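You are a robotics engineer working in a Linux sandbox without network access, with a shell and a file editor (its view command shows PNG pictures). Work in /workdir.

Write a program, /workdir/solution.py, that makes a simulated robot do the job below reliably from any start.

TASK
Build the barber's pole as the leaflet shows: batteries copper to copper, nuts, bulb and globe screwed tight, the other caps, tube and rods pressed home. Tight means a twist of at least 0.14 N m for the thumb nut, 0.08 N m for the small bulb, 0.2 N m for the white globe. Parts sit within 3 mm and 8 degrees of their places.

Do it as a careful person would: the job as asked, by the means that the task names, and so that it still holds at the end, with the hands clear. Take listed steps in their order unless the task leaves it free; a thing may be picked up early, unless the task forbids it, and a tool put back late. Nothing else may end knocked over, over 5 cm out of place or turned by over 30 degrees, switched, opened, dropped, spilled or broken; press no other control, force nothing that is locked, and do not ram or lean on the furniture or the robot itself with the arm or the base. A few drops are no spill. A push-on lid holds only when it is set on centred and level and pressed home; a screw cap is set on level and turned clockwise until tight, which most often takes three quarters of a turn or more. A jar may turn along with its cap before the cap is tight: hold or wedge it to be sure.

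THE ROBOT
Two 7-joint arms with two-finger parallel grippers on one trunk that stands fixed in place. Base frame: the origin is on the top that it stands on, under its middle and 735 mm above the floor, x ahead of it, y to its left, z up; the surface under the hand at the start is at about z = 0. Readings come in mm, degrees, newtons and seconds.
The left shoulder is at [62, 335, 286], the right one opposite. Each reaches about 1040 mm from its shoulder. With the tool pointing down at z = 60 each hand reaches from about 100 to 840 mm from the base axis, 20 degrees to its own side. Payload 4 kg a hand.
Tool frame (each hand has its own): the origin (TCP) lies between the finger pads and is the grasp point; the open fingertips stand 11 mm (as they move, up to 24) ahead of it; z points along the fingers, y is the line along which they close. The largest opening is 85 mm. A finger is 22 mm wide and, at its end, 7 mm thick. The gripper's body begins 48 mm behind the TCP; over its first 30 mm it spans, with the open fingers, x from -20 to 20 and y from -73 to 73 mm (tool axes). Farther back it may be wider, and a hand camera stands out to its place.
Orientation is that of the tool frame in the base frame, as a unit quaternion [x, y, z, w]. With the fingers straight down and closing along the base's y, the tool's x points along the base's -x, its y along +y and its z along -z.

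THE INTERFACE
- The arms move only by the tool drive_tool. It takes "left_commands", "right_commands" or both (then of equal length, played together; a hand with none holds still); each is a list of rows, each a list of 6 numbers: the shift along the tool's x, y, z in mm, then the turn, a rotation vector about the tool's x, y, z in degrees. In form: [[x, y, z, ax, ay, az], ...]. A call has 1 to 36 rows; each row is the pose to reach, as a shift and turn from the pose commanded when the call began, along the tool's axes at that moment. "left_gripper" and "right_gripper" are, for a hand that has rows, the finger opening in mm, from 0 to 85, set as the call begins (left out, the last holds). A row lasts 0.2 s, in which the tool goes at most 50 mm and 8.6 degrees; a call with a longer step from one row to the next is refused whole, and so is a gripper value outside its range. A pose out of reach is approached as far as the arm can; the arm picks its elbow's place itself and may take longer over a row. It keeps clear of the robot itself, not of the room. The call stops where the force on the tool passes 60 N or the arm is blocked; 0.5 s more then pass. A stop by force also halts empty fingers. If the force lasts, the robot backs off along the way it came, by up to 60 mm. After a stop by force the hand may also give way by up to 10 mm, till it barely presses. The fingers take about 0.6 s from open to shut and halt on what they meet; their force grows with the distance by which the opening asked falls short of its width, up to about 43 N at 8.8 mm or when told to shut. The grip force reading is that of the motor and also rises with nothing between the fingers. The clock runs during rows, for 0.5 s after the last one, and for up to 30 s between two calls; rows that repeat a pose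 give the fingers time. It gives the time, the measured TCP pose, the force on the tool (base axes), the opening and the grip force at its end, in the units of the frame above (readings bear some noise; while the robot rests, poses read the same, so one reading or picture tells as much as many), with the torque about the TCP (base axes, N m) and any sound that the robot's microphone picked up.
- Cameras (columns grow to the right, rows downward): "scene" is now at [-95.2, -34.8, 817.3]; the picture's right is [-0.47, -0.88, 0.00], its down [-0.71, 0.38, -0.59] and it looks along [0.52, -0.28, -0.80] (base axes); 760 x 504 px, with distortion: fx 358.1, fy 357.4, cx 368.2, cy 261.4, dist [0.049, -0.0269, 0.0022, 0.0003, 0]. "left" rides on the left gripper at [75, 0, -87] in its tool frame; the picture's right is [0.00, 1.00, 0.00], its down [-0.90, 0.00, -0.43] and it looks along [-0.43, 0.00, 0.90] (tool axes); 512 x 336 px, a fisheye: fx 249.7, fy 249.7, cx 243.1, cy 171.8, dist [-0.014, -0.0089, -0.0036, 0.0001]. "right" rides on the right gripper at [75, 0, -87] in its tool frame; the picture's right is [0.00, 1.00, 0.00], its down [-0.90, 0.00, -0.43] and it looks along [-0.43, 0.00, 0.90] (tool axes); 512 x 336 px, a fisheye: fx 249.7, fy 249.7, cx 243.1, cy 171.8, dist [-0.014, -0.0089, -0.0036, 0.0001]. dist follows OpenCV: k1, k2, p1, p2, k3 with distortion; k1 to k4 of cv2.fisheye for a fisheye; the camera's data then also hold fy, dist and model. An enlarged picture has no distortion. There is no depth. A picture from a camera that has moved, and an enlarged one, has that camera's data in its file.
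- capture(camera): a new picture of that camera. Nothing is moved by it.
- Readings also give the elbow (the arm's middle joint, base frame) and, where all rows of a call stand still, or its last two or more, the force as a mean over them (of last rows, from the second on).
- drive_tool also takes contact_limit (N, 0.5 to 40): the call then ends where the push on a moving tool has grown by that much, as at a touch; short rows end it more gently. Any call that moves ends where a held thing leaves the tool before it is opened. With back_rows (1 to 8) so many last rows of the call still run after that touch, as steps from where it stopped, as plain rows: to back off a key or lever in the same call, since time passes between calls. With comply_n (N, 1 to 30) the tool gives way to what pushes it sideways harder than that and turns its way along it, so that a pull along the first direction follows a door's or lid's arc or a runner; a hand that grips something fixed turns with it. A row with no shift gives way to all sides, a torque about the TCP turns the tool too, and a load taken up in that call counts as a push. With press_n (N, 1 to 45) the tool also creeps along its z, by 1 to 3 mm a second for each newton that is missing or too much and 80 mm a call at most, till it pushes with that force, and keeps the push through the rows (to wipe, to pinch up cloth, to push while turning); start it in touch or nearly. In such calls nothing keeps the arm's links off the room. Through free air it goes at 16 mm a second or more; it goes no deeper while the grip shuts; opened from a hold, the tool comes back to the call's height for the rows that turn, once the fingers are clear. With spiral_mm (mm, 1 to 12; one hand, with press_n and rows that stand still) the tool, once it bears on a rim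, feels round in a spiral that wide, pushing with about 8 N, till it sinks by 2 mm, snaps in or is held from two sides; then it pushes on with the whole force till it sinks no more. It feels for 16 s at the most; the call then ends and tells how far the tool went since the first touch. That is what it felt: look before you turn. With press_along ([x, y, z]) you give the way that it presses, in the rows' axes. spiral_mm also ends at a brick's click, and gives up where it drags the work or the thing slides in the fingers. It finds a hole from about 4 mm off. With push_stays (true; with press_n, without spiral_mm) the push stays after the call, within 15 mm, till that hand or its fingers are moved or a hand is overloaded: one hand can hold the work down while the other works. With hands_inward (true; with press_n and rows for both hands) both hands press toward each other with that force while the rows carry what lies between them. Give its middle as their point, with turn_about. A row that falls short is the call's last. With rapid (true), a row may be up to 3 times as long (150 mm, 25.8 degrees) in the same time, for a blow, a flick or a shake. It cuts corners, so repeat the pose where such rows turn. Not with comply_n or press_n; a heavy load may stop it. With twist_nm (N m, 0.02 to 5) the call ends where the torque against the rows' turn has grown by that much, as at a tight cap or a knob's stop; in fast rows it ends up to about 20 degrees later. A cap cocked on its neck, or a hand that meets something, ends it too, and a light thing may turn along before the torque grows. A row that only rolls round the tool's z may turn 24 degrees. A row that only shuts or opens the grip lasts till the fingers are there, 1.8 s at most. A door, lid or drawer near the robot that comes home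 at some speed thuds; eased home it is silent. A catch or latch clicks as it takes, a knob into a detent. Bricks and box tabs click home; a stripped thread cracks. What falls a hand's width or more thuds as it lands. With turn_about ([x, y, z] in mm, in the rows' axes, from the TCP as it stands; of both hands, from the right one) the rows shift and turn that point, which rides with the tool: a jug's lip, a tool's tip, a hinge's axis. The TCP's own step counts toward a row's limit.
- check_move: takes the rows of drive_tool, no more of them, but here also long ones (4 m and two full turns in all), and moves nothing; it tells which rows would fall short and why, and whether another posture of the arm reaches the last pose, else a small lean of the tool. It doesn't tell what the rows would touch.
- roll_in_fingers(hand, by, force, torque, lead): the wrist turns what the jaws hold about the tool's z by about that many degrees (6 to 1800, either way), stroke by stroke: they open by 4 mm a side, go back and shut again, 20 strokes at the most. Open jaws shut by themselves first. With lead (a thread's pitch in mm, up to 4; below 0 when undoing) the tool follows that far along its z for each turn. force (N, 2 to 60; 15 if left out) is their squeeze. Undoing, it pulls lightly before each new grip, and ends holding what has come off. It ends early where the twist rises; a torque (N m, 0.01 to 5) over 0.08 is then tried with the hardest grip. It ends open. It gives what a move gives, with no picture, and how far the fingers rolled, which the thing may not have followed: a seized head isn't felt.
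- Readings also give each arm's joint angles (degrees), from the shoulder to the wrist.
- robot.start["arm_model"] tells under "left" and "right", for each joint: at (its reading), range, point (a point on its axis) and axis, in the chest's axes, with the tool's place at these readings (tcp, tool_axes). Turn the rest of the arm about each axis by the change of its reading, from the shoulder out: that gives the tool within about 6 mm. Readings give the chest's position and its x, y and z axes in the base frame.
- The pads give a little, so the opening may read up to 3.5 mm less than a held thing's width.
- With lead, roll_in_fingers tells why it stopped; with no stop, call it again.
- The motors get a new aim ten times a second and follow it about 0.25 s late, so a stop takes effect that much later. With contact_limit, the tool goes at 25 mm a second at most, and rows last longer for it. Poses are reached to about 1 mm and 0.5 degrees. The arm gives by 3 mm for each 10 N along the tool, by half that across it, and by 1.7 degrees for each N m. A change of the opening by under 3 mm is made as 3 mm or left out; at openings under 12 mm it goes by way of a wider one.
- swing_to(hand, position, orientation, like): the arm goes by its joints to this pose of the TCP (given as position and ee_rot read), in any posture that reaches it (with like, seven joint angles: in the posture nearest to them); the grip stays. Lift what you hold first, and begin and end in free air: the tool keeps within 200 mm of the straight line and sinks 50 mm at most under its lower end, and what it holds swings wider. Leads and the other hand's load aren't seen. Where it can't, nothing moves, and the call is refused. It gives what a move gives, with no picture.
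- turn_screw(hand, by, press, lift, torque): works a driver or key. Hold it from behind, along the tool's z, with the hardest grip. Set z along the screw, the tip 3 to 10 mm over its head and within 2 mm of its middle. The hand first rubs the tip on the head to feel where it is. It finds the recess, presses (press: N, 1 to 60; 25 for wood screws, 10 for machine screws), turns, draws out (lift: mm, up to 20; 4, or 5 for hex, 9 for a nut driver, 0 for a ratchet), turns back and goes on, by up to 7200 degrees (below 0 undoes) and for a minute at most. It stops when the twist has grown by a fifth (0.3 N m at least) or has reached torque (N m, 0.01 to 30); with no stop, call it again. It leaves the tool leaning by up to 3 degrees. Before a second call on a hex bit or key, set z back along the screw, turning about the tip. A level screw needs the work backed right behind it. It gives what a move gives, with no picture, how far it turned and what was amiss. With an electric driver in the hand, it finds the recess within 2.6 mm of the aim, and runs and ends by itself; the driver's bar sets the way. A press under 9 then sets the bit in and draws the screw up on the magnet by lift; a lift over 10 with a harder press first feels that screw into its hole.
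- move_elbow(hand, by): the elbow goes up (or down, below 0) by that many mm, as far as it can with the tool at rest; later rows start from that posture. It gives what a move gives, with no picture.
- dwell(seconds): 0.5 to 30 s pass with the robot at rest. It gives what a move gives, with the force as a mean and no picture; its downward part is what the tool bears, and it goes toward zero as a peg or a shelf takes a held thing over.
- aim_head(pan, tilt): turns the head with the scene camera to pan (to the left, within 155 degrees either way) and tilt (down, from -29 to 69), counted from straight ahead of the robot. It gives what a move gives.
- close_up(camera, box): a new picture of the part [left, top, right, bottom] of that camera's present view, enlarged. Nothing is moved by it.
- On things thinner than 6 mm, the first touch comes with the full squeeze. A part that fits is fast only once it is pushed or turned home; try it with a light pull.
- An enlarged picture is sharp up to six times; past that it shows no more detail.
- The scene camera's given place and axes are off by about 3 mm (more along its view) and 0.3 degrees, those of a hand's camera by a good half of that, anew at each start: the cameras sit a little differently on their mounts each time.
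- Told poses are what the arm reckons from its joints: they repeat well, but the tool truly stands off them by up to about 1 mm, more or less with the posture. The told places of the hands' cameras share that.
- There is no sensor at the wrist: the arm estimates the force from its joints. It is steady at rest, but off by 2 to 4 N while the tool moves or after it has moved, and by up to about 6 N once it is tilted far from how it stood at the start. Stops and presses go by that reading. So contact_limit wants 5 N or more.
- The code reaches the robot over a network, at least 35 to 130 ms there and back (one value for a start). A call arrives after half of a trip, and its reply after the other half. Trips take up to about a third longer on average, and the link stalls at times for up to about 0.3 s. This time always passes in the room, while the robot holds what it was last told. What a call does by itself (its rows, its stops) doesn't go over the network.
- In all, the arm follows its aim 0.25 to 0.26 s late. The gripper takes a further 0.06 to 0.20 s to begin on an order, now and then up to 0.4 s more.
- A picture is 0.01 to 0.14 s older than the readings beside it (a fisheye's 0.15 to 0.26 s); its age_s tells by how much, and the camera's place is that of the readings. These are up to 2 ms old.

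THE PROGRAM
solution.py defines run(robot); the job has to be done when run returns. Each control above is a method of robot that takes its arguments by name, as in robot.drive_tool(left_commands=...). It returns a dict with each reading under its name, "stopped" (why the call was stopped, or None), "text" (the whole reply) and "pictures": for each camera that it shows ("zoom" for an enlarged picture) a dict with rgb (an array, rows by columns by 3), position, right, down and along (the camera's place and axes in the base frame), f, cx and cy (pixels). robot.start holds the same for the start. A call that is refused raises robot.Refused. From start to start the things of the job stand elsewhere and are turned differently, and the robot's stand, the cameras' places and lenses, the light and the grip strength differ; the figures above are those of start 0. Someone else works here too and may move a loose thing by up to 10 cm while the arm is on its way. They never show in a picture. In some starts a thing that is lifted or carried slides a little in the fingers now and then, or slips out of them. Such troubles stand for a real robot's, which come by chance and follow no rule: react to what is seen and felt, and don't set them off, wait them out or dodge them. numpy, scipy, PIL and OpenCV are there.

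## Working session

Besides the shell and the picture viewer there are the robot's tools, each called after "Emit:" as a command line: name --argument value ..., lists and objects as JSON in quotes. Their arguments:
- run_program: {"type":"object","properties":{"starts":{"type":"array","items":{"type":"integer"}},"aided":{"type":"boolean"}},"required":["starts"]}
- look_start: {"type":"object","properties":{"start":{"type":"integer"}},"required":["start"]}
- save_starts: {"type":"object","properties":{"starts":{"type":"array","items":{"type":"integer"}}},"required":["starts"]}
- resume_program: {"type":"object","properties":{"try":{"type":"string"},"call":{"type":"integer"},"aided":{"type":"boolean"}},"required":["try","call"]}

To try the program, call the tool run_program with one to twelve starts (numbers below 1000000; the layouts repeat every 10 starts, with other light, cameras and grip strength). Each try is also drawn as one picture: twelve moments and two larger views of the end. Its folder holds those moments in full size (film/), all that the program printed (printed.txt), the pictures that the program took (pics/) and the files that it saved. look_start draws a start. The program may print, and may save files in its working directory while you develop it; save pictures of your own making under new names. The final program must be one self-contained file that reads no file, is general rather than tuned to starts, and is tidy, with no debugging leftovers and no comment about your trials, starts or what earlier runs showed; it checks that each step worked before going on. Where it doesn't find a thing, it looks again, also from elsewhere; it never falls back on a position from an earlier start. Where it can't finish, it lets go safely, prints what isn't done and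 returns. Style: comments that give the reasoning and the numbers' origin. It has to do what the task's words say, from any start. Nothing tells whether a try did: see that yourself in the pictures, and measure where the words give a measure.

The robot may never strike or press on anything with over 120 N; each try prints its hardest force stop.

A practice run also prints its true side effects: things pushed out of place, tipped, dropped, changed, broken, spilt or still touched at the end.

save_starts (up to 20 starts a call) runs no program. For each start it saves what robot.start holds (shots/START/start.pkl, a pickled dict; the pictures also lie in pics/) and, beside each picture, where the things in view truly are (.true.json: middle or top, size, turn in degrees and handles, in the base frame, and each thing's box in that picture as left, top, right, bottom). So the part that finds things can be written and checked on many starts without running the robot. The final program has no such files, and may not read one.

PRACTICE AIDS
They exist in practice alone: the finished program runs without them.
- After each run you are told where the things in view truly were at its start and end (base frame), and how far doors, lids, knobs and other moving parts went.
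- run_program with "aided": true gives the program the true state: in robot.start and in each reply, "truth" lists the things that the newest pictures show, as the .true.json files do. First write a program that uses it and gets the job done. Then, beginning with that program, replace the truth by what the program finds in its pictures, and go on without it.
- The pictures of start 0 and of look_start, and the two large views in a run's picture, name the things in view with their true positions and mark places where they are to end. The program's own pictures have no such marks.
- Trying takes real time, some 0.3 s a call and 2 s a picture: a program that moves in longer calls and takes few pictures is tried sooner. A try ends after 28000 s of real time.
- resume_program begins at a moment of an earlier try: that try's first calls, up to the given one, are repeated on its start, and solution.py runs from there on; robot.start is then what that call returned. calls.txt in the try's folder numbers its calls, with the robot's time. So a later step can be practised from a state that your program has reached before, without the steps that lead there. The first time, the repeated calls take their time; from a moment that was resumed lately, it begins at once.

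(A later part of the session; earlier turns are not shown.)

```bash
cd /workdir; cat src/g_room.py
```

```text
# ----------------------------------------------------------------------------- keeping clear

class Thing:
    """One part of the kit and where it is; part tells how it lies.  In the hand, held is its pose
    in the tool's frame, and seen is that pose as the camera had it when the part was taken."""

    def __init__(self, part, pose):
        self.kind, self.part, self.pose = part, part, pose
        self.seated = self.built = False        # let go in its place; found right there
        self.astray = self.fallen = False       # it has to be looked for; it has been on its side
        self.flipped = False                    # it is upside down, though it does not look so
        self.hold, self.held, self.seen = HOLDS.get(part), None, None
        self.misfits = 0
        self.homes = [pose]                     # the racks and seats that it may drop back into

    def __str__(self):
        return "the " + self.part.name


# The robot's own column and the feet of its arms, measured in pictures.
OWN_BODY = np.vstack([body.surface(14) for body in (
    post(56, 0, 60), Block((-95, -33, 60), (73, 33, 110)), post(19, 0, 600).moved(shift(-5, 0, 100) @ turn(y=-7)),
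    post(60, 0, 300, *SHOULDER[:2]), post(60, 0, 300, SHOULDER[0], -SHOULDER[1]))])


def hand_boxes(opening, free=0.0):
    """The hand in the tool's frame, as pairs of corners, measured in pictures of it.  What lies
    between the fingers counts as hand, but for the width that is left free."""
    half, tip = opening / 2, tip_reach(opening)
    fingers = [((-11, free / 2, -50), (11, half + 13, tip)), ((-17, free / 2, -50), (17, half + 36, tip - 35))]
    return fingers + [((x0, -y1, z0), (x1, -y0, z1)) for (x0, y0, z0), (x1, y1, z1) in fingers] + [
        ((-20, -half / 2 - 54, -110), (20, half / 2 + 54, -30)),                # the fingers' links
        ((-54, -44, -330), (44, 44, -70)),                                      # body and wrist
        ((40, -20, -125), (102, 20, -72)), ((40, -48, -190), (88, 48, -115))]   # camera


def clearance(poses, boxes, points):
    """The least gap between the points and the boxes of a tool that takes these poses, up to 40 mm."""
    least = 40.0
    for pose in poses:
        x, y, z = np.float32(carry(inv(pose), points).T)
        for (x0, y0, z0), (x1, y1, z1) in boxes:
            near = (z < z1 + least) & (z > z0 - least) & (x < x1 + least) & (x > x0 - least)
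            if near.any():
                beyond = [np.maximum(np.maximum(low - v[near], v[near] - high), 0)
                          for v, low, high in ((x, x0, x1), (y, y0, y1), (z, z0, z1))]
                least = min(least, math.sqrt(sum(b * b for b in beyond).min()))
    return least


def forearm_gap(pose, points):
    """The forearm is 100 mm thick."""
    along, off = forearm(pose), points - carry(pose, [0, 0, -WRIST_BACK])
    return np.linalg.norm(off - np.outer(np.clip(off @ along, -314, 0), along), axis=1).min(initial=90) - 50


def at_height(pose, z):
    """The tool moved along its own axis to this height."""
    return pose @ shift(z=(z - pose[2, 3]) / pose[2, 2])


def backed(pose, z):
    return at_height(pose, max(z, pose[2, 3]))


class Lost(Trouble):
    """The part has left the fingers."""


class Mover:
    """Takes the hand, and what it carries, about the table."""

    def __init__(self, robot):
        self.arm = Arm(robot)
        self.left = LeftArm(self.arm)
        self.things = []
        self.fixed = OWN_BODY       # points on all that stays where it is

    def built(self, part=None):
        return [thing for thing in self.things if thing.built and part in (None, thing.part)]

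    @property
    def carried(self):
        return next((thing for thing in self.things if thing.held is not None), None)

    def obstacles(self, *but):
        return np.vstack([self.fixed] + [carry(thing.pose, thing.part.cloud) for thing in self.things
                                       if thing.held is None and thing not in but])

    def gap(self, poses, opening, points):
        """The clearance of the hand, of what it carries, and of the forearm over the pole's top."""
        least, thing = clearance(poses, hand_boxes(opening), points), self.carried
        if thing:
            least = min(least, clearance([pose @ thing.held for pose in poses], [thing.part.box], points))
        return min(least, self.headroom(poses[-1]))

    def headroom(self, pose):
        return min((forearm_gap(pose, carry(thing.pose, thing.part.cloud)) for thing in self.built()
                    if thing.pose[2, 3] > 190 and reachable(pose, 0)), default=40.0)

    def after(self, stopped):
        """Keeps track of what is carried."""
        thing = self.carried
        if thing:
            thing.pose = self.arm.pose @ thing.held
            if self.arm.opening < thing.hold.width - 5 or "left the tool" in (stopped or ""):
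                thing.held, thing.astray, thing.fallen = None, True, True
                raise Lost(f"{thing} slipped out of the fingers")
        return stopped

    def move(self, *goals, **options):
        """Goes through the goals, and once more to the last if the arm has ended beside it."""
        for way in (goals, goals[-1:]):
            stopped = self.after(self.arm.go(*way, **options))
            if stopped and "contact_limit" not in options:
                raise Trouble("the arm was stopped: " + stopped)
            short = np.linalg.norm((goals[-1] - self.arm.pose)[:3, 3])
            if stopped or short < 4:
                return stopped
            log('SHORT', (self.arm.pose - goals[-1])[:3, 3].round(1), snd(self.arm))
            if short > 25:      # the straight way from here may not be free
                break
        raise Trouble("the arm fell short of its goal")

    def raised(self, pose, z):
        """The pose at another height.  An empty hand goes there along its fingers, a part straight up."""
        return shift(z=z - pose[2, 3]) @ pose if self.carried else at_height(pose, z)

    def route(self, corners, goal, opening, points, dearest):
        """Cuts the level way through the corners into stretches, and raises each till it has 16 mm
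        to everything (more for a long part; less near its ends, if those have less).  Returns what it costs by length and
        height, and its poses; nothing, if it costs more than dearest."""
        stations, bends, lowest = corners[:1], [], corners[0][2, 3]
        for corner in corners[1:]:
            stations = stations + line(stations[-1], corner, 40)
            bends.append(len(stations) - 1)
        first, last = (self.gap([pose], opening, points) - 0.5 for pose in (self.arm.aim, goal))
        heights, cost, room = [], 0.0, self.carried.part.room if self.carried else 14
        for here, there in zip(stations, stations[1:]):
            enough = min(room + 2, max(first, room - 4) + apart(here, stations[0]) / 4, max(last, 3) + apart(there, stations[-1]) / 4)
            for z in lowest + np.r_[0:60:8, 64:400:15]:
                price = (apart(here, there) + 1) * (z - lowest + 100)
                if cost + price > dearest:
                    return None
                stretch = line(self.raised(here, z), self.raised(there, z), 14)
                if reachable(stretch[-1], 0) and self.gap(stretch, opening, points) >= enough:
                    break
            else:
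                return None
            heights.append(z)
            cost += price
        if self.carried:        # one hill only
            heights = np.minimum(np.maximum.accumulate(heights), np.maximum.accumulate(heights[::-1])[::-1])
        else:
            heights = [max(heights)] * len(heights)
        way = [self.raised(station, z) for k, (station, before, beyond)
               in enumerate(zip(stations, [None, *heights], [*heights, None])) if before != beyond or k in bends
               for z in dict.fromkeys((before, beyond)) if z is not None]
        # Under the plate's rim, higher up is not always freer: go over it all once more.
        legs = zip([self.arm.aim] + way, way + [goal], [first] + [3] * (len(way) - 1) + [last])
        if all(self.gap(line(here, there, 14), opening, points) >= min(enough, 3) - 1 for here, there, enough in legs):
            return cost, way
        return None

    def travel(self, goal, grip=None):
        """Up, across, and in.  A part is carried low, and round what is tall rather
        than over it, and slowly, so that it neither falls nor rolls far if it slips."""
        self.arm.lift_elbow()
        start, points, thing = self.arm.aim, self.obstacles(), self.carried
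        opening = max(self.arm.opening, grip or 0)
        lowest = tip_reach(opening) + 50
        if thing:
            lowest = thing.part.room - 2 + max(pose[2, 3] - carry(pose @ thing.held, thing.part.cloud)[:, 2].min() for pose in (start, goal))
        if not thing or apart(start, goal) < 30:
            lowest = max(lowest, min(start[2, 3], goal[2, 3]))
        first, last = self.raised(start, lowest), self.raised(goal, lowest)
        best = self.route([first, last], goal, opening, points, math.inf)
        if not best or thing and max(pose[2, 3] for pose in best[1]) > max(start[2, 3], goal[2, 3]) + 40:
            for end, azimuth in itertools.product((last, first), range(0, 360, 45)):
                beside = shift(*carry(turn(z=azimuth), [110, 0, 0])) @ end
                if reachable(beside):
                    best = self.route([first, beside, last], goal, opening, points, best[0] if best else math.inf) or best
        if not best:
            raise Trouble("the hand finds no free way")
        way = best[1]
        if way[0][2, 3] < start[2, 3] and not thing:
            way[0] = start      # an empty hand comes down on a slope
        if way[0][2, 3] > start[2, 3] + 5 and grip:
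            self.move(way.pop(0))
        log('  travel', int(start[2, 3]), [int(T[2, 3]) for T in way], int(goal[2, 3]))
        self.move(*way, goal, step=24 if thing else 45, grip=grip, settle=True)
        jl(self.arm)
```

```bash
cd /workdir; cat src/h_find.py
```

```text
# ----------------------------------------------------------------------------- finding things

def nearest(pose, part, yaw):
    """Of the poses in which the part looks as it does in this one, that nearest to the yaw."""
    return pose @ turn(z=yaw - yaw_of(pose) - wrap(yaw - yaw_of(pose), part.period)) if part.period else pose


class Finder(Mover):
    """Finds the parts with the right hand's camera."""

    # Two arcs round the shoulder (radius, bearing, the tool's lean) cover all that the arm reaches
    # of the table: from 540 mm up, a picture shows 270 mm to either side.
    SURVEY = [(560, bearing, 25.5) for bearing in (-20, 5, 30, 55, 80)] + [(325, bearing, 12) for bearing in (80, 45, 10)]

    def __init__(self, robot):
        super().__init__(robot)
        self.eyes = Eyes(self.arm)
        self.hull, self.spots = None, []        # the outline of the kit, and places that are sure to be on the table

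    def survey_pose(self, radius, azimuth, lean):
        return camera_at(np.r_[SHOULDER[:2], 0] + carry(turn(z=azimuth), [radius, 0, 540]), azimuth + 180, lean)

    def survey(self, turned):
        views = []
        for radius, azimuth, lean in self.SURVEY:
            self.travel(self.survey_pose(radius, azimuth + turned, lean), grip=85)
            views.append(self.eyes.picture(carry(self.arm.pose @ CAMERA, [0, 0, 500]), 266))
        return views

    def standing(self, part, pose):
        """The known things that would be in the way of this part."""
        return [thing for thing in self.things if apart(pose, thing.pose) < 0.75 * (part.radius + thing.part.radius)]

    def sightings(self, views, guesses):
        """(score, part, pose) for pairs of a part and the height that it stands at, best first.
        What a second picture bears out counts for more."""
        found = []
        for part, rest in guesses:
            seen = [(score, pose, view) for view in views for score, pose in
                    search(view, part, view.eye[:2], 0.6 * (view.eye[2] - part.level - rest) + 10, rest, KIT[part.kind] + 2)]
            for score, pose, view in seen:
                second = max((s for s, other, where in seen if where is not view and apart(pose, other) < 7), default=0)
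                found.append((score + 0.4 * second, part, pose))
        return sorted((entry for entry in found if entry[0] > 0.3), key=lambda entry: -entry[0])

    def take_stock(self):
        """Finds the whole kit, in up to three rounds from different places."""
        wanted = [part for part, count in KIT.items() for _ in range(count)]
        for turned in (0, 12, -7):
            for _, part, pose in self.sightings(self.survey(turned), {(part, part.rest) for part in wanted}):
                if part in wanted and not self.standing(part, pose):
                    wanted.remove(part)
                    self.things.append(Thing(part, pose))
                    log('stock %.2f' % _, part.name, pose[:2, 3].round(), round(yaw_of(pose)))
            if not wanted:
                return
        raise Trouble("not found: " + ", ".join(part.name for part in wanted))

    def map_table(self, foot):
        """The racks stay where their parts were found.  The kit is laid out along the table, all
        between its parts is table, and the leaflet leans on an easel behind the cover and the batteries."""
        places = np.float32([thing.pose[:2, 3] for thing in self.things])
        x, y = np.linalg.svd(places - places.mean(axis=0))[2][0]
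        table = upright(*foot.pose[:2, 3], 0, math.degrees(math.atan2(y, x)) + 180 * (y > 0))
        front = min([-130] + [(inv(table) @ thing.pose)[1, 3] - thing.part.radius - 25
                              for thing in self.things if thing.part in (COVER, BATTERY)])
        easel = [(x, front - back, z) for x in range(45, 600, 20) for back in range(0, 160, 10) for z in range(int(1.6 * back), -1, -20)
                 if x < 50 or z > 1.6 * back - 20]
        self.fixed = np.vstack([OWN_BODY, carry(table, easel)] + [carry(thing.pose, thing.part.rack) for thing in self.things])
        self.hull = cv2.convexHull(places)
        self.spots = [spot for spot in carry(table, [(x, y, 0) for x in range(-450, 451, 30) for y in range(-240, 241, 30)])
                      if self.outside(spot) < -25]

    def outside(self, point):
        """How far the point lies outside the kit as it was laid out."""
        return -cv2.pointPolygonTest(self.hull, point[:2].tolist(), True)

    def hover(self, point, distance, yaw, slant=0.0):
        """Takes the camera over the point, at about this distance and yaw: straight over it, or
        drawn back by that share of the distance."""
        grip = 50 if self.arm.opening < 30 and not self.carried else None       # shut fingers block the view
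        points = self.obstacles()
        options = sorted(itertools.product(range(0, 240, 30), (0, 12, -12, 25), range(-180, 180, 15)),
                         key=lambda option: option[0] + 2 * abs(option[1]) + abs(option[2]) * (0.5 + 3 * slant))
        for higher, lean, turned in options:
            pose = camera_at(point + carry(turn(z=yaw + turned), [-slant, 0, 1]) * (distance + higher), yaw + turned, lean)
            if reachable(pose) and self.gap([pose], grip or self.arm.opening, points) > 20:
                return self.travel(pose, grip=grip)
        raise Trouble("the camera cannot get over a place")

    def screens(self, frame, *but):
        """The bodies of what is built or carried, in the given frame.  The tube hides nothing."""
        return [body.moved(inv(frame) @ thing.pose) for thing in self.things
                if (thing.built or thing.held is not None) and thing.part is not TUBE and thing not in but
                for body in thing.part.bodies]

    def locate(self, thing, yaw):
        """Measures a thing that stands within 18 mm of where it was."""
        part, point = thing.part, carry(thing.pose, [0, 0, thing.part.level])
        self.hover(point, 175 + part.radius, yaw)
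        found = search(self.eyes.picture(point, part.radius + 22), part, point[:2], 18, thing.pose[2, 3])
        log(' close look', part.name, [(round(s, 2), T[:2, 3].round(1).tolist(), round(yaw_of(T), 1)) for s, T in found[:2]])
        if not found or found[0][0] < 0.35:
            raise Trouble(f"{thing} is not where it was")
        thing.pose = nearest(found[0][1], part, yaw_of(thing.pose))

    def floors(self, point, beyond):
        """The heights of the table, and of the flat tops that come this near to the point."""
        return [0.0] + [thing.pose[2, 3] + thing.part.level for thing in self.things
                        if thing.part in (FOOT, COVER, PLATE) and not thing.astray
                        and np.linalg.norm(thing.pose[:2, 3] - point[:2]) < thing.part.radius + beyond]

    def guesses(self, thing, point, beyond):
        """How and how high a thing that has gone astray may rest near the point."""
        lies = [part for part in TOPPLED if part.kind is thing.kind and part.tilt < 180]
        return list(itertools.product([thing.kind] + lies, self.floors(point, beyond))) + [
            (thing.kind, home[2, 3]) for home in thing.homes if home[2, 3] and np.linalg.norm(home[:2, 3] - point[:2]) < 25]

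    def places(self, thing):
        """Where to look for a thing: where it was, then round there, then all over the table.  Near
        places come first, and those far outside the kit last: the table's edge looks like a rod."""
        def doubt(sighting):
            score, _, pose = sighting
            return apart(pose, tried[0]) / 2000 + max(self.outside(pose[:3, 3]) - 40, 0) / 125 - score

        tried, was = [thing.pose], thing.pose[:3, 3]
        yield was
        for turned in (None, 0, 12):
            if turned is None:
                point = np.r_[was[:2], max(self.floors(was, 0)) / 2]
                self.hover(point, 400, tilt_and_yaw(self.arm.aim)[1])
                seen = self.sightings([self.eyes.picture(point, 210)], self.guesses(thing, was, 120))
            else:
                seen = self.sightings(self.survey(turned), self.guesses(thing, was, -math.inf))
            log(' seen', [(round(s, 2), p.tilt, *np.int32(T[:3, 3]).tolist()) for s, p, T in seen[:6]])
            enough = len(tried) + 4
            for _, part, pose in sorted(seen, key=doubt):
                if len(tried) < enough and self.may_be(thing, part, pose) and all(apart(pose, T) > 18 for T in tried):
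                    tried.append(pose)
                    yield pose[:3, 3]

    def others_at(self, thing, part, pose):
        """The other things that are known to stand just there."""
        middle = carry(pose, [0, 0, part.level])
        return [other for other in self.things if other is not thing and other.part.radius < 35
                and apart(pose, other.pose) < other.part.radius + 3 and abs(carry(other.pose, [0, 0, other.part.level])[2] - middle[2]) < 40]

    def may_be(self, thing, part, pose):
        """Whether the place is free, or else has a thing that may have been taken for this one:
        from afar, a nut and the finial look much alike."""
        return all(not thing.fallen and {thing.kind, other.kind} == {NUT, FINIAL} and not other.built
                   for other in self.others_at(thing, part, pose))

    def examine(self, thing, point):
        """Looks for the thing near the point from above, and then from one side, which tells how
        high it lies and how it slopes.  Returns the best account as (score, part, pose)."""
        guesses = self.guesses(thing, point, 15)
        self.hover(np.r_[point[:2], max(part.level + rest for part, rest in guesses)], 175 + thing.kind.radius, tilt_and_yaw(self.arm.aim)[1])
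        eye = (self.arm.pose @ CAMERA)[2, 3]
        above = self.eyes.picture(np.r_[point[:2], 0], max((part.radius + 28) * eye / (eye - part.level - rest) for part, rest in guesses))
        found = sorted(((score, part, pose) for part, rest in guesses for score, pose in search(above, part, point[:2], 25, rest, 2)
                        if score > 0.2 and self.may_be(thing, part, pose)), key=lambda entry: -entry[0])[:4]
        log(' above', '#%d' % self.arm.robot.n, [(round(s, 2), p.tilt, *np.int32(T[:3, 3]).tolist(), round(yaw_of(T))) for s, p, T in found])
        if not found:
            return 0.0, None, None
        _, part, pose = found[0]
        across = [tilt_and_yaw(self.arm.aim)[1]] if part.round else [yaw_of(pose) + side for side in (-90, 90)]
        middle = carry(pose, [0, 0, part.level])
        self.hover(middle, 150 + part.radius, min(across, key=lambda yaw: abs(wrist_roll(upright(*middle, yaw) @ DOWN))), slant=0.5)
        aside, accounts = self.eyes.picture(middle, part.radius + 25), []
        for _, part, pose in found:
            score, pose = weigh(above, aside, part, pose, self.screens(pose, thing))
            accounts.append((score, part, pose))
        log(' aside', [(round(s, 2), p.tilt, *T[:3, 3].round(1).tolist(), round(math.degrees(math.asin(T[2, 0])))) for s, p, T in accounts], tru(self.arm, rep.name, pose))
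        score, part, pose = max(accounts, key=lambda entry: entry[0])
        if part.tilt and part.kind is ROD:
            log(' ends', [round(float(shoulder_shows((above, aside), part, T)), 3) for T in (pose, pose @ part.reverse)])
            pose = max(pose, pose @ part.reverse, key=lambda way: shoulder_shows((above, aside), part, way))
        return score, part, pose

    def find(self, thing):
        """Finds a thing that has been moved or has fallen, however it lies."""
        best = 0.0, None, None
        for point in self.places(thing):
            with contextlib.suppress(Trouble):      # a place may be out of the camera's reach
                best = max(best, self.examine(thing, point), key=lambda entry: entry[0])
            if best[0] > 0.4:       # less is taken only for want of anything better
                break
        score, part, pose = best
        if score < 0.24:
            raise Trouble(f"{thing} is nowhere to be seen")
        for other in self.others_at(thing, part, pose):
            other.pose = thing.pose
        # Where both ends look alike: the foot stays near where it came down.
        x, y, _ = (pose - thing.pose)[:3, 3]
        heading = math.degrees(math.atan2(y, x)) if part.tilt and not thing.part.tilt else yaw_of(thing.pose)
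        thing.part, thing.pose = part, nearest(pose, part, heading)

    def calibrate(self, foot):
        """The camera sits some 2 mm and 0.2 degrees off its place on the hand, and the fits are
        tighter than that.  Looks from all round the foot show the error, two heights tell a shift
        from a tilt, and with the camera instead of the tool over the foot a turn shows too."""
        ahead = bearing(foot.pose @ DOWN) + 170
        try:
            self.locate(foot, ahead - 120)
        except Trouble:
            self.find(foot)
        middle, points, views = carry(foot.pose, [0, 0, FLOOR_Z]), self.obstacles(), []
        for yaw, height, aside in ((-120, 120, 75), (-120, 120, 0), (-120, 240, 0), (-40, 120, 75), (0, 120, 0),
                                   (0, 240, 0), (40, 120, 75), (120, 120, 75), (120, 120, 0), (120, 240, 0)):
            pose = upright(*middle, ahead + yaw) @ shift(aside, 0, height) @ DOWN
            while self.gap([pose], self.arm.opening, points) < 20:
                pose = shift(z=15) @ pose
            self.travel(pose)
            views.append(self.eyes.picture(middle, 110))
        self.eyes.mount, foot.pose = fit_mount(views, FOOT.bodies, foot.pose)
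        log('mount', (inv(CAMERA)@self.eyes.mount)[:3, 3].round(2), rotvec(inv(CAMERA)@self.eyes.mount).round(2), foot.pose[:2, 3].round(2), round(yaw_of(foot.pose), 2))

    def base_of(self, seat):
        """The largest part of the work that shows from over the seat."""
        return (self.built(seat.support) if seat.support is COVER else self.built(PLATE) or self.built(COVER) or self.built(FOOT))[0]

    def sight(self, seat, yaw):
        """Measures the work from straight over the seat, as each step may nudge it: first the whole
        of it by its largest part, then the seat by its own marks.  Returns the seat's pose."""
        support, base = self.built(seat.support)[0], self.base_of(seat)
        top = max(thing.pose[2, 3] + thing.part.height for thing in self.built())
        for attempt in range(3):
            point = carry(support.pose @ seat.place, [0, 0, seat.rim])
            self.hover(point, max(190, top + 130 - point[2]) + 40 * attempt, yaw + 30 * attempt)
            eye, middle = (self.arm.pose @ CAMERA)[2, 3], carry(base.pose, [0, 0, base.part.level])
            view = self.eyes.picture(middle, max(base.part.radius + 12, 0.36 * (eye - middle[2]) * (seat.part is PLATE)))
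            pose, score = fit(view, base.part.bodies, base.pose, screens=self.screens(base.pose, base), x=5, y=5, az=4)
            log(' sight %.2f' % score, (pose - base.pose)[:2, 3].round(1), '%.1f' % wrap(yaw_of(pose) - yaw_of(base.pose)))
            if score < 0.16:
                pose = self.find_work(base, yaw)
            change = pose @ inv(base.pose)
            for thing in self.built():
                thing.pose = change @ thing.pose
            if score < 0.16:
                continue
            if not seat.marks:
                return support.pose @ seat.place
            screens = [] if seat.part is PLATE else self.screens(support.pose, support)
            at = support.pose @ seat.place
            pose, score = fit(view, seat.marks, support.pose, frame=at, screens=screens, x=3, y=3,
                              **({"az": 3} if seat.part in (COVER, PLATE) else {}))
            log(' marks %.2f' % score, (pose @ seat.place - at)[:2, 3].round(1), '%.1f' % wrap(yaw_of(pose) - yaw_of(at)))
            if score > 0.25:
                return pose @ seat.place
        raise Trouble(f"the place of the {seat.part.name} does not show")

    def find_work(self, base, yaw):
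        """The pose of the work's largest part, if someone has pushed the work aside."""
        point = carry(base.pose, [0, 0, base.part.level])
        self.hover(point, 400, yaw)
        found = search(self.eyes.picture(point, 200), base.part, point[:2], 130, base.pose[2, 3])
        log(' find work', [(round(s, 2), T[:2, 3].round(1).tolist(), round(yaw_of(T), 1)) for s, T in found[:2]])
        return nearest(found[0][1], base.part, yaw_of(base.pose)) if found and found[0][0] > 0.2 else base.pose
```

```bash
cd /workdir; cat src/i_take.py
```

```text
# ----------------------------------------------------------------------------- handling things

class Handler(Finder):
    """Takes parts up, and sets them on their feet again if they have fallen."""

    def plan(self, thing, goal):
        """The best hold on the thing and its tool poses: one that takes the thing, and one that has
        it at the goal.  Nothing, if the hand has no room."""
        best = math.inf, None
        for hold in holds_of(thing.part):
            if best[0] > 60:        # what a gap of 2 mm costs
                best = min(best, self.grips(thing, hold, goal), key=lambda entry: entry[0])
        if best[0] < 400: log(' plan %.0f' % best[0], 'along', best[1].along, 'w', best[1].width, 'lean %.0f' % np.linalg.norm(tilt_and_yaw(best[2])[0]), 'rolls %.0f %.0f' % (wrist_roll(best[2]), wrist_roll(best[3])))
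        return best[1:] if best[0] < 400 else None

    def grips(self, thing, hold, goal):
        """Tries the tool's yaws and leans with this hold.  Narrow gaps cost most, then leaning, then
        rolling the wrist.  Returns the least cost, the hold and the two tool poses."""
        part = thing.part
        points, boxes = self.obstacles(thing), hand_boxes(hold.open, hold.width) + hand_boxes(hold.width, hold.width)
        anyway = range(0, 360, 10)
        goals = [goal @ turn(z=yaw) for yaw in anyway] if part.period == 0 else [goal]
        roll, best = wrist_roll(self.arm.aim), (math.inf, None)

        def cost(pose, rise):
            if not (reachable(pose) and reachable(shift(z=rise) @ pose)):
                return math.inf
            lowest = min(carry(pose, [[x, 0, tip_reach(hold.width)] for x in (-11, 11)])[:, 2])
            gap = min(clearance([pose, shift(z=26) @ pose], boxes, points[points[:, 2] > lowest - 1]), max(self.headroom(pose), 0))
            return 100 / (gap + 0.1) ** 2 + 150 / (gap + 5) + (wrist_roll(pose) / 90) ** 2

        def blind(pose):        # the camera has to see a rod's lower end, so it stays outside the tube
            return part is ROD and goal[2, 3] > 20 and pose[:2, 0] @ (goal - self.built(COVER)[0].pose)[:2, 3] < 0

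        for lean in (0, 8, -8, 16, -16, 24, -24, 32, -32):
            if best[0] < 3 * abs(lean) or abs(lean) > 16 and goal[2, 3] > 205:      # there the left hand is near
                break
            # Leaning lowers one corner of the fingertips, which are 22 mm wide.
            tips = shift(hold.along, 0, hold.tips + 11 * abs(math.sin(math.radians(lean))))
            tool = DOWN @ turn(y=lean) @ shift(x=-hold.aside, z=-tip_reach(hold.width))
            puts = None
            for grip in (tips @ turn(z=yaw) @ tool for yaw in hold.yaws or anyway):
                if puts is None or part.period:
                    puts = [(cost(at @ grip, 40), at @ grip) for at in goals if not blind(at @ grip)]
                taking, first = cost(thing.pose @ grip, 100), wrist_roll(thing.pose @ grip)
                for putting, put in puts:
                    total = taking + putting + 3 * abs(lean) + (abs(first - roll) + abs(wrist_roll(put) - first)) / 30
                    if total < best[0]:
                        best = total, hold, thing.pose @ grip, put
        return best

    def planned(self, thing, goal):
        plan = self.plan(thing, goal)
        if not plan:
            raise Trouble(f"the hand cannot get at {thing}")
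        thing.hold = plan[0]
        return plan[1:]

    def close_on(self, thing, grasp):
        """Goes down round the thing and shuts the fingers."""
        arm, hold = self.arm, thing.hold
        if self.move(grasp, step=8, contact_limit=8) and arm.pose[2, 3] > grasp[2, 3] + 2.5:
            raise Trouble(f"the fingers met something on their way down to {thing}")
        if abs(arm.fingers(hold.shut) - hold.width) > 3.5:
            log('NOHOLD', arm.opening, arm.now['right_gripper_force'], snd(arm))
            raise Trouble(f"the fingers did not get hold of {thing}")
        thing.held = inv(arm.pose) @ thing.pose

    def take(self, thing, goal):
        """Picks the thing up.  Returns the goal, turned as suits the grip if the part is round."""
        grasp, put = self.planned(thing, goal)
        arm, part, hold = self.arm, thing.part, thing.hold
        self.travel(backed(grasp, grasp[2, 3] + part.height - hold.tips + 18), grip=hold.open)
        view = self.eyes.picture(carry(thing.pose, [0, 0, part.level]), min(part.radius + 16, 70))
        _, score = fit(view, part.bodies, thing.pose, frame=level(arm.pose), y=2, z=4)
        log(' still there %.2f' % score, (_ - thing.pose)[:3, 3].round(1))
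        if score < 0.3 and not thing.astray:
            raise Trouble(f"{thing} is no longer where it was")
        self.close_on(thing, grasp)
        # The fingers bring the part's axis into the plane midway between them.
        held = thing.held
        x, y, z = carry(held, [hold.along, 0, hold.tips + 8])
        thing.held = shift(x, 0, z) @ turn(x=math.degrees(math.atan(held[1, 2] / held[2, 2]))) @ shift(-x, -y, -z) @ held
        goal = put @ inv(grasp) @ thing.pose
        thing.seen = self.in_hand(thing, thing.held)[0]
        self.move(shift(z=part.room + part.rack[:, 2].max(initial=0) * (thing.pose[2, 3] > 2)) @ arm.aim, step=15)
        return goal

    def in_hand(self, thing, guess, *wider):
        """The thing's pose in the tool's frame as the camera has it, and the fit's score.  Only
        sideways and up or down is it free: the camera cannot tell its distance as finely.  wider
        are further tries, each as: how much better it has to fit, how much lower it begins, its freedoms."""
        tool, part = self.arm.pose, thing.part
        middle = carry(tool @ guess, [thing.hold.along, 0, 160 if part is ROD else thing.hold.tips + 8])
        view = self.eyes.picture(middle, min(part.radius + 16, 70) + (part.room - 7) * bool(wider))
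        frame, tries = shift(*(middle - tool[:3, 3])) @ level(tool), [(0, 0, {"z": 4}), *wider]
        fits = [fit(view, part.top, shift(z=-lower) @ tool @ guess, frame=shift(z=-lower) @ frame, y=1.5, **free)
                for _, lower, free in tries]
        pose, score = fits[np.argmax([score - margin for (_, score), (margin, _, _) in zip(fits, tries)])]
        log(' in hand', '#%d' % self.arm.robot.n, [(round(s, 2), (inv(tool) @ T - thing.held)[:3, 3].round(1).tolist()) for T, s in (fits[0], (pose, score))], 'w', self.arm.opening)
        return inv(tool) @ pose, score

    def mind_slide(self, thing):
        """Compares the thing in the hand with how it looked when taken, which cancels the errors of
        shape and camera; a change under 2 mm is noise.  It may have slid along the fingers, which
        is tried in steps, since so near the camera it changes its size.  A short part may have
        tipped between the fingers, and a ball-shaped one toward either."""
        part = thing.part
        wider = [(0.05, lower, {"z": 3}) for lower in (-5, *range(5, part.room, 4))]
        if part.height < 100:
            wider.append((0.15, 0, {"z": 5, "ay": 15, **({"ax": 15} if part in (GLOBE, FINIAL) else {})}))
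        seen, score = self.in_hand(thing, thing.seen, *wider)
        if score > 0.35 and np.linalg.norm((seen - thing.seen)[:3, 3]) > 2:
            log(' SLID', (seen - thing.seen)[:3, 3].round(1), rotvec(seen @ inv(thing.seen)).round(1))
            thing.held, thing.seen = seen @ inv(thing.seen) @ thing.held, seen

    def ease(self):
        """After a push the arm's aim lies deeper than the tool, by some 0.4 mm for each newton."""
        for _ in range(2):
            if self.arm.force[2] > 6:
                self.arm.play([shift(z=0.4 * (self.arm.force[2] - 1)) @ self.arm.aim])
                self.arm.aim = self.arm.pose

    def let_go(self, thing):
        self.ease()
        rep(self.arm, thing.held, thing.pose, 'eased')
        thing.pose, thing.held = self.arm.pose @ thing.held, None
        self.arm.fingers(thing.hold.width + 9)

    def set_down(self, thing, height):
        """Lowers the thing in the hand onto the table from about this height."""
        self.move(shift(z=-height - 2) @ self.arm.aim, step=2, contact_limit=5)
        self.let_go(thing)

    def turning(self, thing, pose, spare):
        """How the hand turns a toppled thing at this pose back by up to 90 degrees: its poses over
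        the thing, at it, and on the way.  Nothing, if it has no room.  It sets out leaning by 54
        degrees with the camera on top and ends at 36 the other way, which keeps its body off the table."""
        part, hold = thing.part, HOLDS[thing.part]
        angle, reach = min(part.tilt, 90), tip_reach(hold.width)
        tips = [[x, 0, reach] for x in (-11, 11)]

        def leaning(lean, points, over):
            tool = pose @ shift(*part.grip) @ turn(y=lean) @ DOWN @ shift(z=6 - reach)
            return shift(z=max(over - carry(tool, points)[:, 2].min(), 0)) @ tool

        grasp = leaning(0.6 * angle, tips, 1)
        held = inv(grasp) @ pose
        over = [shift(z=part.height + 15) @ leaning(lean, tips, 1) for lean in (0, 0.6 * angle)]
        way = [leaning(0.6 * angle - a, np.vstack([tips, carry(held, part.cloud)]), 8) for a in np.linspace(0, angle, 14)]
        poses = line(*over, 45)[3::2] + [grasp] + way[::3] + [way[-1] @ shift(z=-50)]
        if not all(limber(T, spare) for T in poses + over):
            return None
        points = self.obstacles(thing)
        gap = min(clearance(poses, hand_boxes(hold.open, hold.width), points), forearm_gap(grasp, points) - 10,
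                  clearance([T @ held for T in way[::3]], [part.box], points))
        return (over, grasp, way) if gap > 4 + 8 * spare else None

    def turn_over(self, thing, over, grasp, way):
        arm, part, thing.hold = self.arm, thing.part, HOLDS[thing.part]
        self.travel(over[0], grip=thing.hold.open)
        try:
            self.move(over[1])
            jl(self.arm, 'leaning')
            self.close_on(thing, grasp)
            if self.after(arm.play(way + way[-1:])):
                raise Trouble(f"the hand was stopped while it turned {thing}")
            jl(self.arm, 'turned')
            self.set_down(thing, 8)
        finally:        # nothing else is planned for a hand that leans so far
            thing.held, back = None, arm.aim @ shift(z=-50)
            arm.fingers(thing.hold.open)
            arm.go(back, level(shift(z=max(thing.kind.height + 50 - back[2, 3], 0)) @ back), step=25)
        thing.part = thing.kind if part.tilt < 180 else next(other for other in TOPPLED if other.kind is thing.kind)
        thing.pose = upright(*carry(thing.pose, part.grip)[:2], 0, tilt_and_yaw(grasp)[1])

    def clearings(self, thing):
        """Poses on the table that leave room all round the thing, the nearest and least turned first."""
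        points = self.obstacles(thing)
        for spot in sorted(self.spots, key=lambda spot: np.linalg.norm(spot - thing.pose[:3, 3])):
            if np.linalg.norm(points[:, :2] - spot[:2], axis=1).min() > thing.part.box[1][1] + 35:
                for turned in sorted(range(-160, 181, 20), key=abs):
                    pose = upright(*spot, yaw_of(thing.pose) + turned)
                    if clearance([pose], [thing.part.box], points) > 30:
                        yield pose

    def set_aside(self, thing, *wishes):
        """Puts the thing in the nearest clearing that meets the first wish, or else the next."""
        if not self.carried:
            self.planned(thing, thing.pose)     # no use looking for a clearing, if it cannot be taken
        for wish in wishes or [lambda pose: True]:
            for pose in filter(wish, self.clearings(thing)):
                if reachable(pose @ inv(thing.held)) if self.carried else self.plan(thing, pose):
                    goal = pose if self.carried else self.take(thing, pose)
                    log(' aside to', goal[:2, 3].round(), round(yaw_of(goal)))
                    self.travel(shift(z=thing.part.room) @ goal @ inv(thing.held))
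                    self.set_down(thing, thing.part.room)
                    self.move(backed(self.arm.aim, thing.part.height + 45))
                    thing.pose, thing.astray = goal, True
                    return
        raise Trouble(f"there is no room on the table for {thing}")

    def set_up(self, thing, goal):
        """Finds a thing that has gone astray, and sees to it that it stands where it can be taken to the goal."""
        def handy(pose):
            here, thing.pose = thing.pose, pose
            plan, thing.pose = self.plan(thing, nearest(goal, thing.part, yaw_of(pose))), here
            return plan

        for _ in range(7):
            self.find(thing)
            if thing.flipped and thing.part is thing.kind:
                thing.part, thing.flipped = UPSIDE_DOWN[thing.kind], False
            # The height was seen to a millimetre or two.  What is over a floor by more is propped on something.
            floor = min(self.guesses(thing, thing.pose[:3, 3], 0), key=lambda guess: abs(guess[1] - thing.pose[2, 3]))[1]
            flat = thing.pose[2, 3] < floor + 3 and thing.pose[2, 2] > 0.997
            if flat:
                thing.pose = upright(*thing.pose[:2, 3], floor, yaw_of(thing.pose))
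            if thing.part is thing.kind:
                if flat and handy(thing.pose):
                    thing.astray = False
                    return
                self.set_aside(thing, lambda pose: abs(wrap(yaw_of(pose) - yaw_of(goal), thing.part.period or 20)) <= 30 and handy(pose))
                continue
            thing.fallen = True
            yaws = range(0, 360, 20) if thing.part.round else [0]
            ways = (self.turning(thing, thing.pose @ turn(z=yaw), 0) for yaw in yaws if flat and not floor)
            way = next(filter(None, ways), None)
            if way:
                self.turn_over(thing, *way)
            else:
                self.set_aside(thing, lambda pose: self.turning(thing, pose, 1), lambda pose: self.turning(thing, pose, 0.3))
        raise Trouble(f"{thing} does not stay on its feet")
```

```bash
cd /workdir; cat src/j_build.py | head -200
```

```text
# ----------------------------------------------------------------------------- building

# Where a part is tried, from its measured place.  That is off by up to 1.6 mm, and the tightest fit
# takes a part from 0.5 mm off: three ever wider sunflower patterns with a point to each square mm.
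PECKS = [(0.6 * math.sqrt(n) * math.cos(2.4 * k), 0.6 * math.sqrt(n) * math.sin(2.4 * k))
         for k, n in enumerate([*range(7), *range(13), *range(20)])]


class Misfit(Trouble):
    """The part does not fit as it should."""


class Builder(Handler):
    """Puts each part in its place."""

    def over(self, thing, goal):
        """How high the thing in the hand still stands over its goal."""
        return (self.arm.pose @ thing.held)[2, 3] - goal[2, 3]

    def steer(self, rod, seat, goal):
        """A rod pivots in the fingers, and half a degree puts its end beside the socket.  From
        14 mm up, its end shows well against the socket's dark bore.  Returns the socket's pose."""
        arm, grip = self.arm, HOLDS[ROD].tips + 12
        for _ in range(4):
            tool = arm.pose
            view = self.eyes.picture(carry(goal, [0, 0, seat.rim]), 25)
            pose = tool @ rod.held
            goal, clear = fit(view, [post(8.3, 0, 9.5, bore=5.2)], goal, x=4, y=4,
                              screens=[post(5.8, 0, 160).moved(inv(goal) @ pose)])
            # The near edge of the bore looks like the rod's end: search short of it first.
            tries = [fit(view, [post(5, 0, 6)], tool @ shift(x=x) @ rod.held, frame=tool, screens=[post(5.8, 5, 160)], x=reach, y=3)
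                     for x, reach in ((-2.5, 5.5), (6, 3))]
            end, score = tries[0] if tries[0][1] > 0.4 else max(tries, key=lambda entry: entry[1])
            x, y, _ = (inv(pose) @ end)[:3, 3]
            log(' steer %.2f %.2f' % (clear, score), (inv(tool) @ end - rod.held)[:2, 3].round(1), (end - goal)[:2, 3].round(1))
            if min(clear, score) < 0.25:
                raise Trouble("the rod's end or its socket does not show")
            rod.held = rod.held @ shift(z=grip) @ turn(math.degrees(y / grip), math.degrees(-x / grip)) @ shift(z=-grip)
            arm.aim = tool
            if apart(end, goal) < 2 and math.hypot(x, y) < 1.5:
                break
            self.move(shift(z=seat.rim + 14) @ goal @ inv(rod.held), settle=True)
        return goal

    def press(self, force, rows=6, **options):
        return self.after(self.arm.play([self.arm.aim] * rows, **self.arm.pushing(force), **options))

    def check_work(self, seat):
        """Looks past the part in the hand whether the work still stands where it was measured."""
        base = self.base_of(seat)
        view = self.eyes.picture(carry(base.pose, [0, 0, base.part.level]), base.part.radius + 12)
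        pose, score = fit(view, base.part.bodies, base.pose, screens=self.screens(base.pose, base), x=5, y=5)
        log(' work %.2f' % score, (pose - base.pose)[:2, 3].round(1))
        if score < 0.25 or apart(pose, base.pose) > 3:
            raise Trouble("the work has been moved")

    def set_on(self, thing, seat, goal):
        """Brings the thing over its goal and lowers it till it bears there.  If it comes to stand on
        the rim, it feels its way in; where that would bend the work or shift the thing in the
        fingers, it is set down again all round the place instead.  Returns the goal."""
        if thing.part is not COVER:     # the cover hides it all
            self.check_work(seat)
        for count, (x, y) in enumerate(PECKS[:3 if seat.feels else 5 if thing.part is ROD else None]):
            if count < 2:
                self.mind_slide(thing)
            if thing.part is ROD:
                if self.over(thing, goal) < seat.rim + 10:
                    self.move(shift(z=seat.rim + 14) @ goal @ inv(thing.held), step=15, settle=True)
                goal = self.steer(thing, seat, goal)
            tool = goal @ shift(x, y) @ inv(thing.held)
            if self.over(thing, goal) > seat.clear + 8 > seat.rim + 8:
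                self.move(shift(z=seat.clear + 5) @ tool, shift(z=seat.rim + 5) @ tool, step=5, contact_limit=8)
            elif self.over(thing, goal) > seat.rim + 8:
                self.move(shift(z=seat.rim + 5) @ tool, step=5, contact_limit=8)
            else:
                self.move(shift(z=seat.rim + 4 - self.over(thing, goal)) @ self.arm.aim, shift(z=seat.rim + 4) @ tool)
            self.move(shift(z=seat.rests - 2.5) @ tool, step=2, contact_limit=6)
            rep(self.arm, thing.held, goal, 'touch')
            for _ in range(2 * seat.feels):
                if self.over(thing, goal) > seat.rests + 2.5:
                    self.press(10, rows=3, spiral_mm=4)
                    rep(self.arm, thing.held, goal, 'spiral')
            if thing.part is NUT and thing.fallen and self.over(thing, goal) < seat.rests - 2.2:
                raise Misfit(f"{thing} slides over the thread")
            if self.over(thing, goal) < seat.rests + 2.5:
                return goal
            self.ease()
            if thing.part is ROD and self.over(thing, goal) > seat.rim + 3:     # it hangs lower than it looked
                longer = shift(z=seat.rim - self.over(thing, goal))
                log(' LONGER %.1f' % longer[2, 3])
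                thing.held, thing.seen = thing.held @ longer, thing.seen @ longer
        raise Misfit(f"{thing} does not go into its place")

    def loose(self):
        """How many push fits have popped out and not snapped in again."""
        return sum(thing.seated for thing in self.things if thing.kind in PUSH_FITS) + self.arm.pops - self.arm.snaps

    def push_home(self, thing, snaps):
        """Push fits take up to 24 N, and the force reads up to 6 N off.  A cocked part can stand just
        as low as one that is home, so it counts only once more than so many snaps have been heard."""
        for force in (16, 24, 32):
            self.press(force)
            rep(self.arm, thing.held, thing.homes[-1], 'press%d' % force)
            self.ease()     # it may pop out again as the arm straightens
            if self.arm.snaps > snaps and self.loose() < 0:
                return
        if self.arm.snaps == snaps:
            raise Misfit(f"{thing} does not snap in")

    def press_on(self, spot, yaw):
        """Pushes down on a spot with the end of one of the shut fingers."""
        arm, snaps = self.arm, self.arm.snaps
        tool = upright(*spot, yaw) @ DOWN @ shift(0, 3.5, -tip_reach(0))
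        self.travel(shift(z=12) @ tool, grip=0)
        self.move(shift(z=-3) @ tool, step=3, contact_limit=6)
        rep(arm, inv(tool), np.eye(4), 'on')
        for force in (18, 26):
            if arm.snaps == snaps:
                self.press(force, rows=4)
                rep(arm, inv(tool), np.eye(4), 'again%d' % force)
        self.ease()
        self.move(shift(z=25) @ tool, step=10)

    def mend(self):
        """Presses home what has popped: the plate and the tube under it, then each rod by its tip."""
        plate = self.built(PLATE)[0].pose
        spots = [(side, 51, 12) for side in (0, 180)] + [(side, 46 + 5 * bool(self.built(GLOBE)), 19) for side in range(45, 360, 90)]
        for side, radius, z in spots * 2:
            if self.loose() > 0:
                spot, yaw = carry(plate @ turn(z=side), [radius, 0, z]), yaw_of(plate) + side
                self.press_on(spot, min(yaw, yaw + 180, key=lambda yaw: abs(wrist_roll(upright(*spot, yaw) @ DOWN))))

    def free_rolls(self, tool, thing):
        """The widest range of the wrist's roll in which the hand touches nothing round this pose."""
        hold, points = HOLDS[thing.part], self.obstacles(thing)
        points = points[points[:, 2] > tool[2, 3] - tip_reach(hold.width)]
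        boxes, rolls = hand_boxes(hold.width + 9, hold.width), range(-140, 141, 10)
        clear = [clearance([tool @ turn(z=wrist_roll(tool) - roll)], boxes, points) > 4 for roll in rolls]
        runs = [[roll for roll, _ in run] for free, run in itertools.groupby(zip(rolls, clear), lambda pair: pair[1]) if free]
        widest = max(runs, key=len, default=[0])
        if len(widest) < 5:
            raise Trouble(f"there is no room to turn {thing}")
        return widest[0], widest[-1]

    def around(self, thing, height):
        """Sets the open hand upright round a thing that stands this high over its goal."""
        hold = HOLDS[thing.part]
        tool = upright(*thing.pose[:3, 3]) @ shift(z=hold.tips + height) @ DOWN @ shift(z=-tip_reach(hold.width))
        self.move(tool @ turn(z=wrist_roll(tool) - wrist_roll(self.arm.aim)), grip=hold.width + 9)

    def tighten_nut(self, nut, seat, afresh):
        """Turns a nut down from where it rests on its thread, till it is tight."""
        arm, hold = self.arm, HOLDS[NUT]
        pitch, turns, twist = seat.thread
        self.around(nut, seat.rests * afresh)
        tool = arm.pose
        low, high = self.free_rolls(tool, nut)
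        log(' rolls', low, high)
        if afresh:      # long strokes with a hard grip are quick
            quick = (turns - 0.3) * 360
            strokes = math.ceil(quick / (high - low))
            for _ in range(strokes):
                arm.roll(wrist_roll(arm.pose) - (low + high + quick / strokes) / 2, grip=hold.width + 9)
                arm.roll(quick / strokes, grip=hold.shut, pitch=pitch)
            rep(arm, inv(tool) @ nut.pose, nut.pose, 'turned')
        arm.roll(wrist_roll(arm.pose) - min(high, (low + high) / 2 + 60), grip=hold.width + 9)
        for again in range(4):
            stopped = arm.call("roll_in_fingers", hand="right", by=330, force=12, torque=twist, lead=pitch)
            rep(arm, inv(tool) @ nut.pose, nut.pose, 'roll t%.0f' % arm.now['clock'])
            # A rub can raise the twist once.  Tight is what then hardly turns on, but for the give of the pads.
            if again and stopped and "torque" in stopped and arm.now["fingers rolled"] < 25:
                return
        raise Misfit(f"{nut} does not come tight")

    def centre(self, thing):
        """Brings the open hand onto the plate's axis.  The rods spring out of their sockets if
        the plate is pushed aside by 1.1 mm, and the arm goes to 0.5 mm only by chance."""
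        arm, plate = self.arm, self.built(PLATE)[0]
        for _ in range(4):
            view = self.eyes.picture(carry(plate.pose, [0, 0, 20]), 62)
            screens = self.screens(plate.pose, plate) + [body.moved(inv(plate.pose) @ shift(z=4) @ thing.pose) for body in thing.part.bodies]
            pose, score = fit(view, PLATE.bodies, plate.pose, screens=screens, x=2.5, y=2.5, z=1.5, az=3)
            x, y = (pose - arm.pose)[:2, 3]
            log('  centre %.2f' % score, '%.2f %.2f' % (x, y), (pose - plate.pose)[:3, 3].round(2), '%.1f' % wrap(yaw_of(pose) - yaw_of(plate.pose)))
            if score < 0.25 or math.hypot(x, y) < 0.5:
                return
            arm.play([shift(0.7 * x, 0.7 * y) @ arm.aim] * 4)

    @contextlib.contextmanager
    def steadied(self):
        """The left hand pinches the plate's rim between two rods.  Flat on flat, it takes the plate
        as it stands; and it comes 1 mm low, so that it bears down on the rods rather than pulls."""
        left, plate = self.left, self.built(PLATE)[0]

        def stations(side, skew):
            rim = carry(plate.pose @ turn(z=side), [48, 0, 8.5])
            heading = wrap(yaw_of(plate.pose) + side + 180 + skew)
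            return [left.station_at(rim, heading, tip_reach(5) - depth) for depth in (11, -16)]
```

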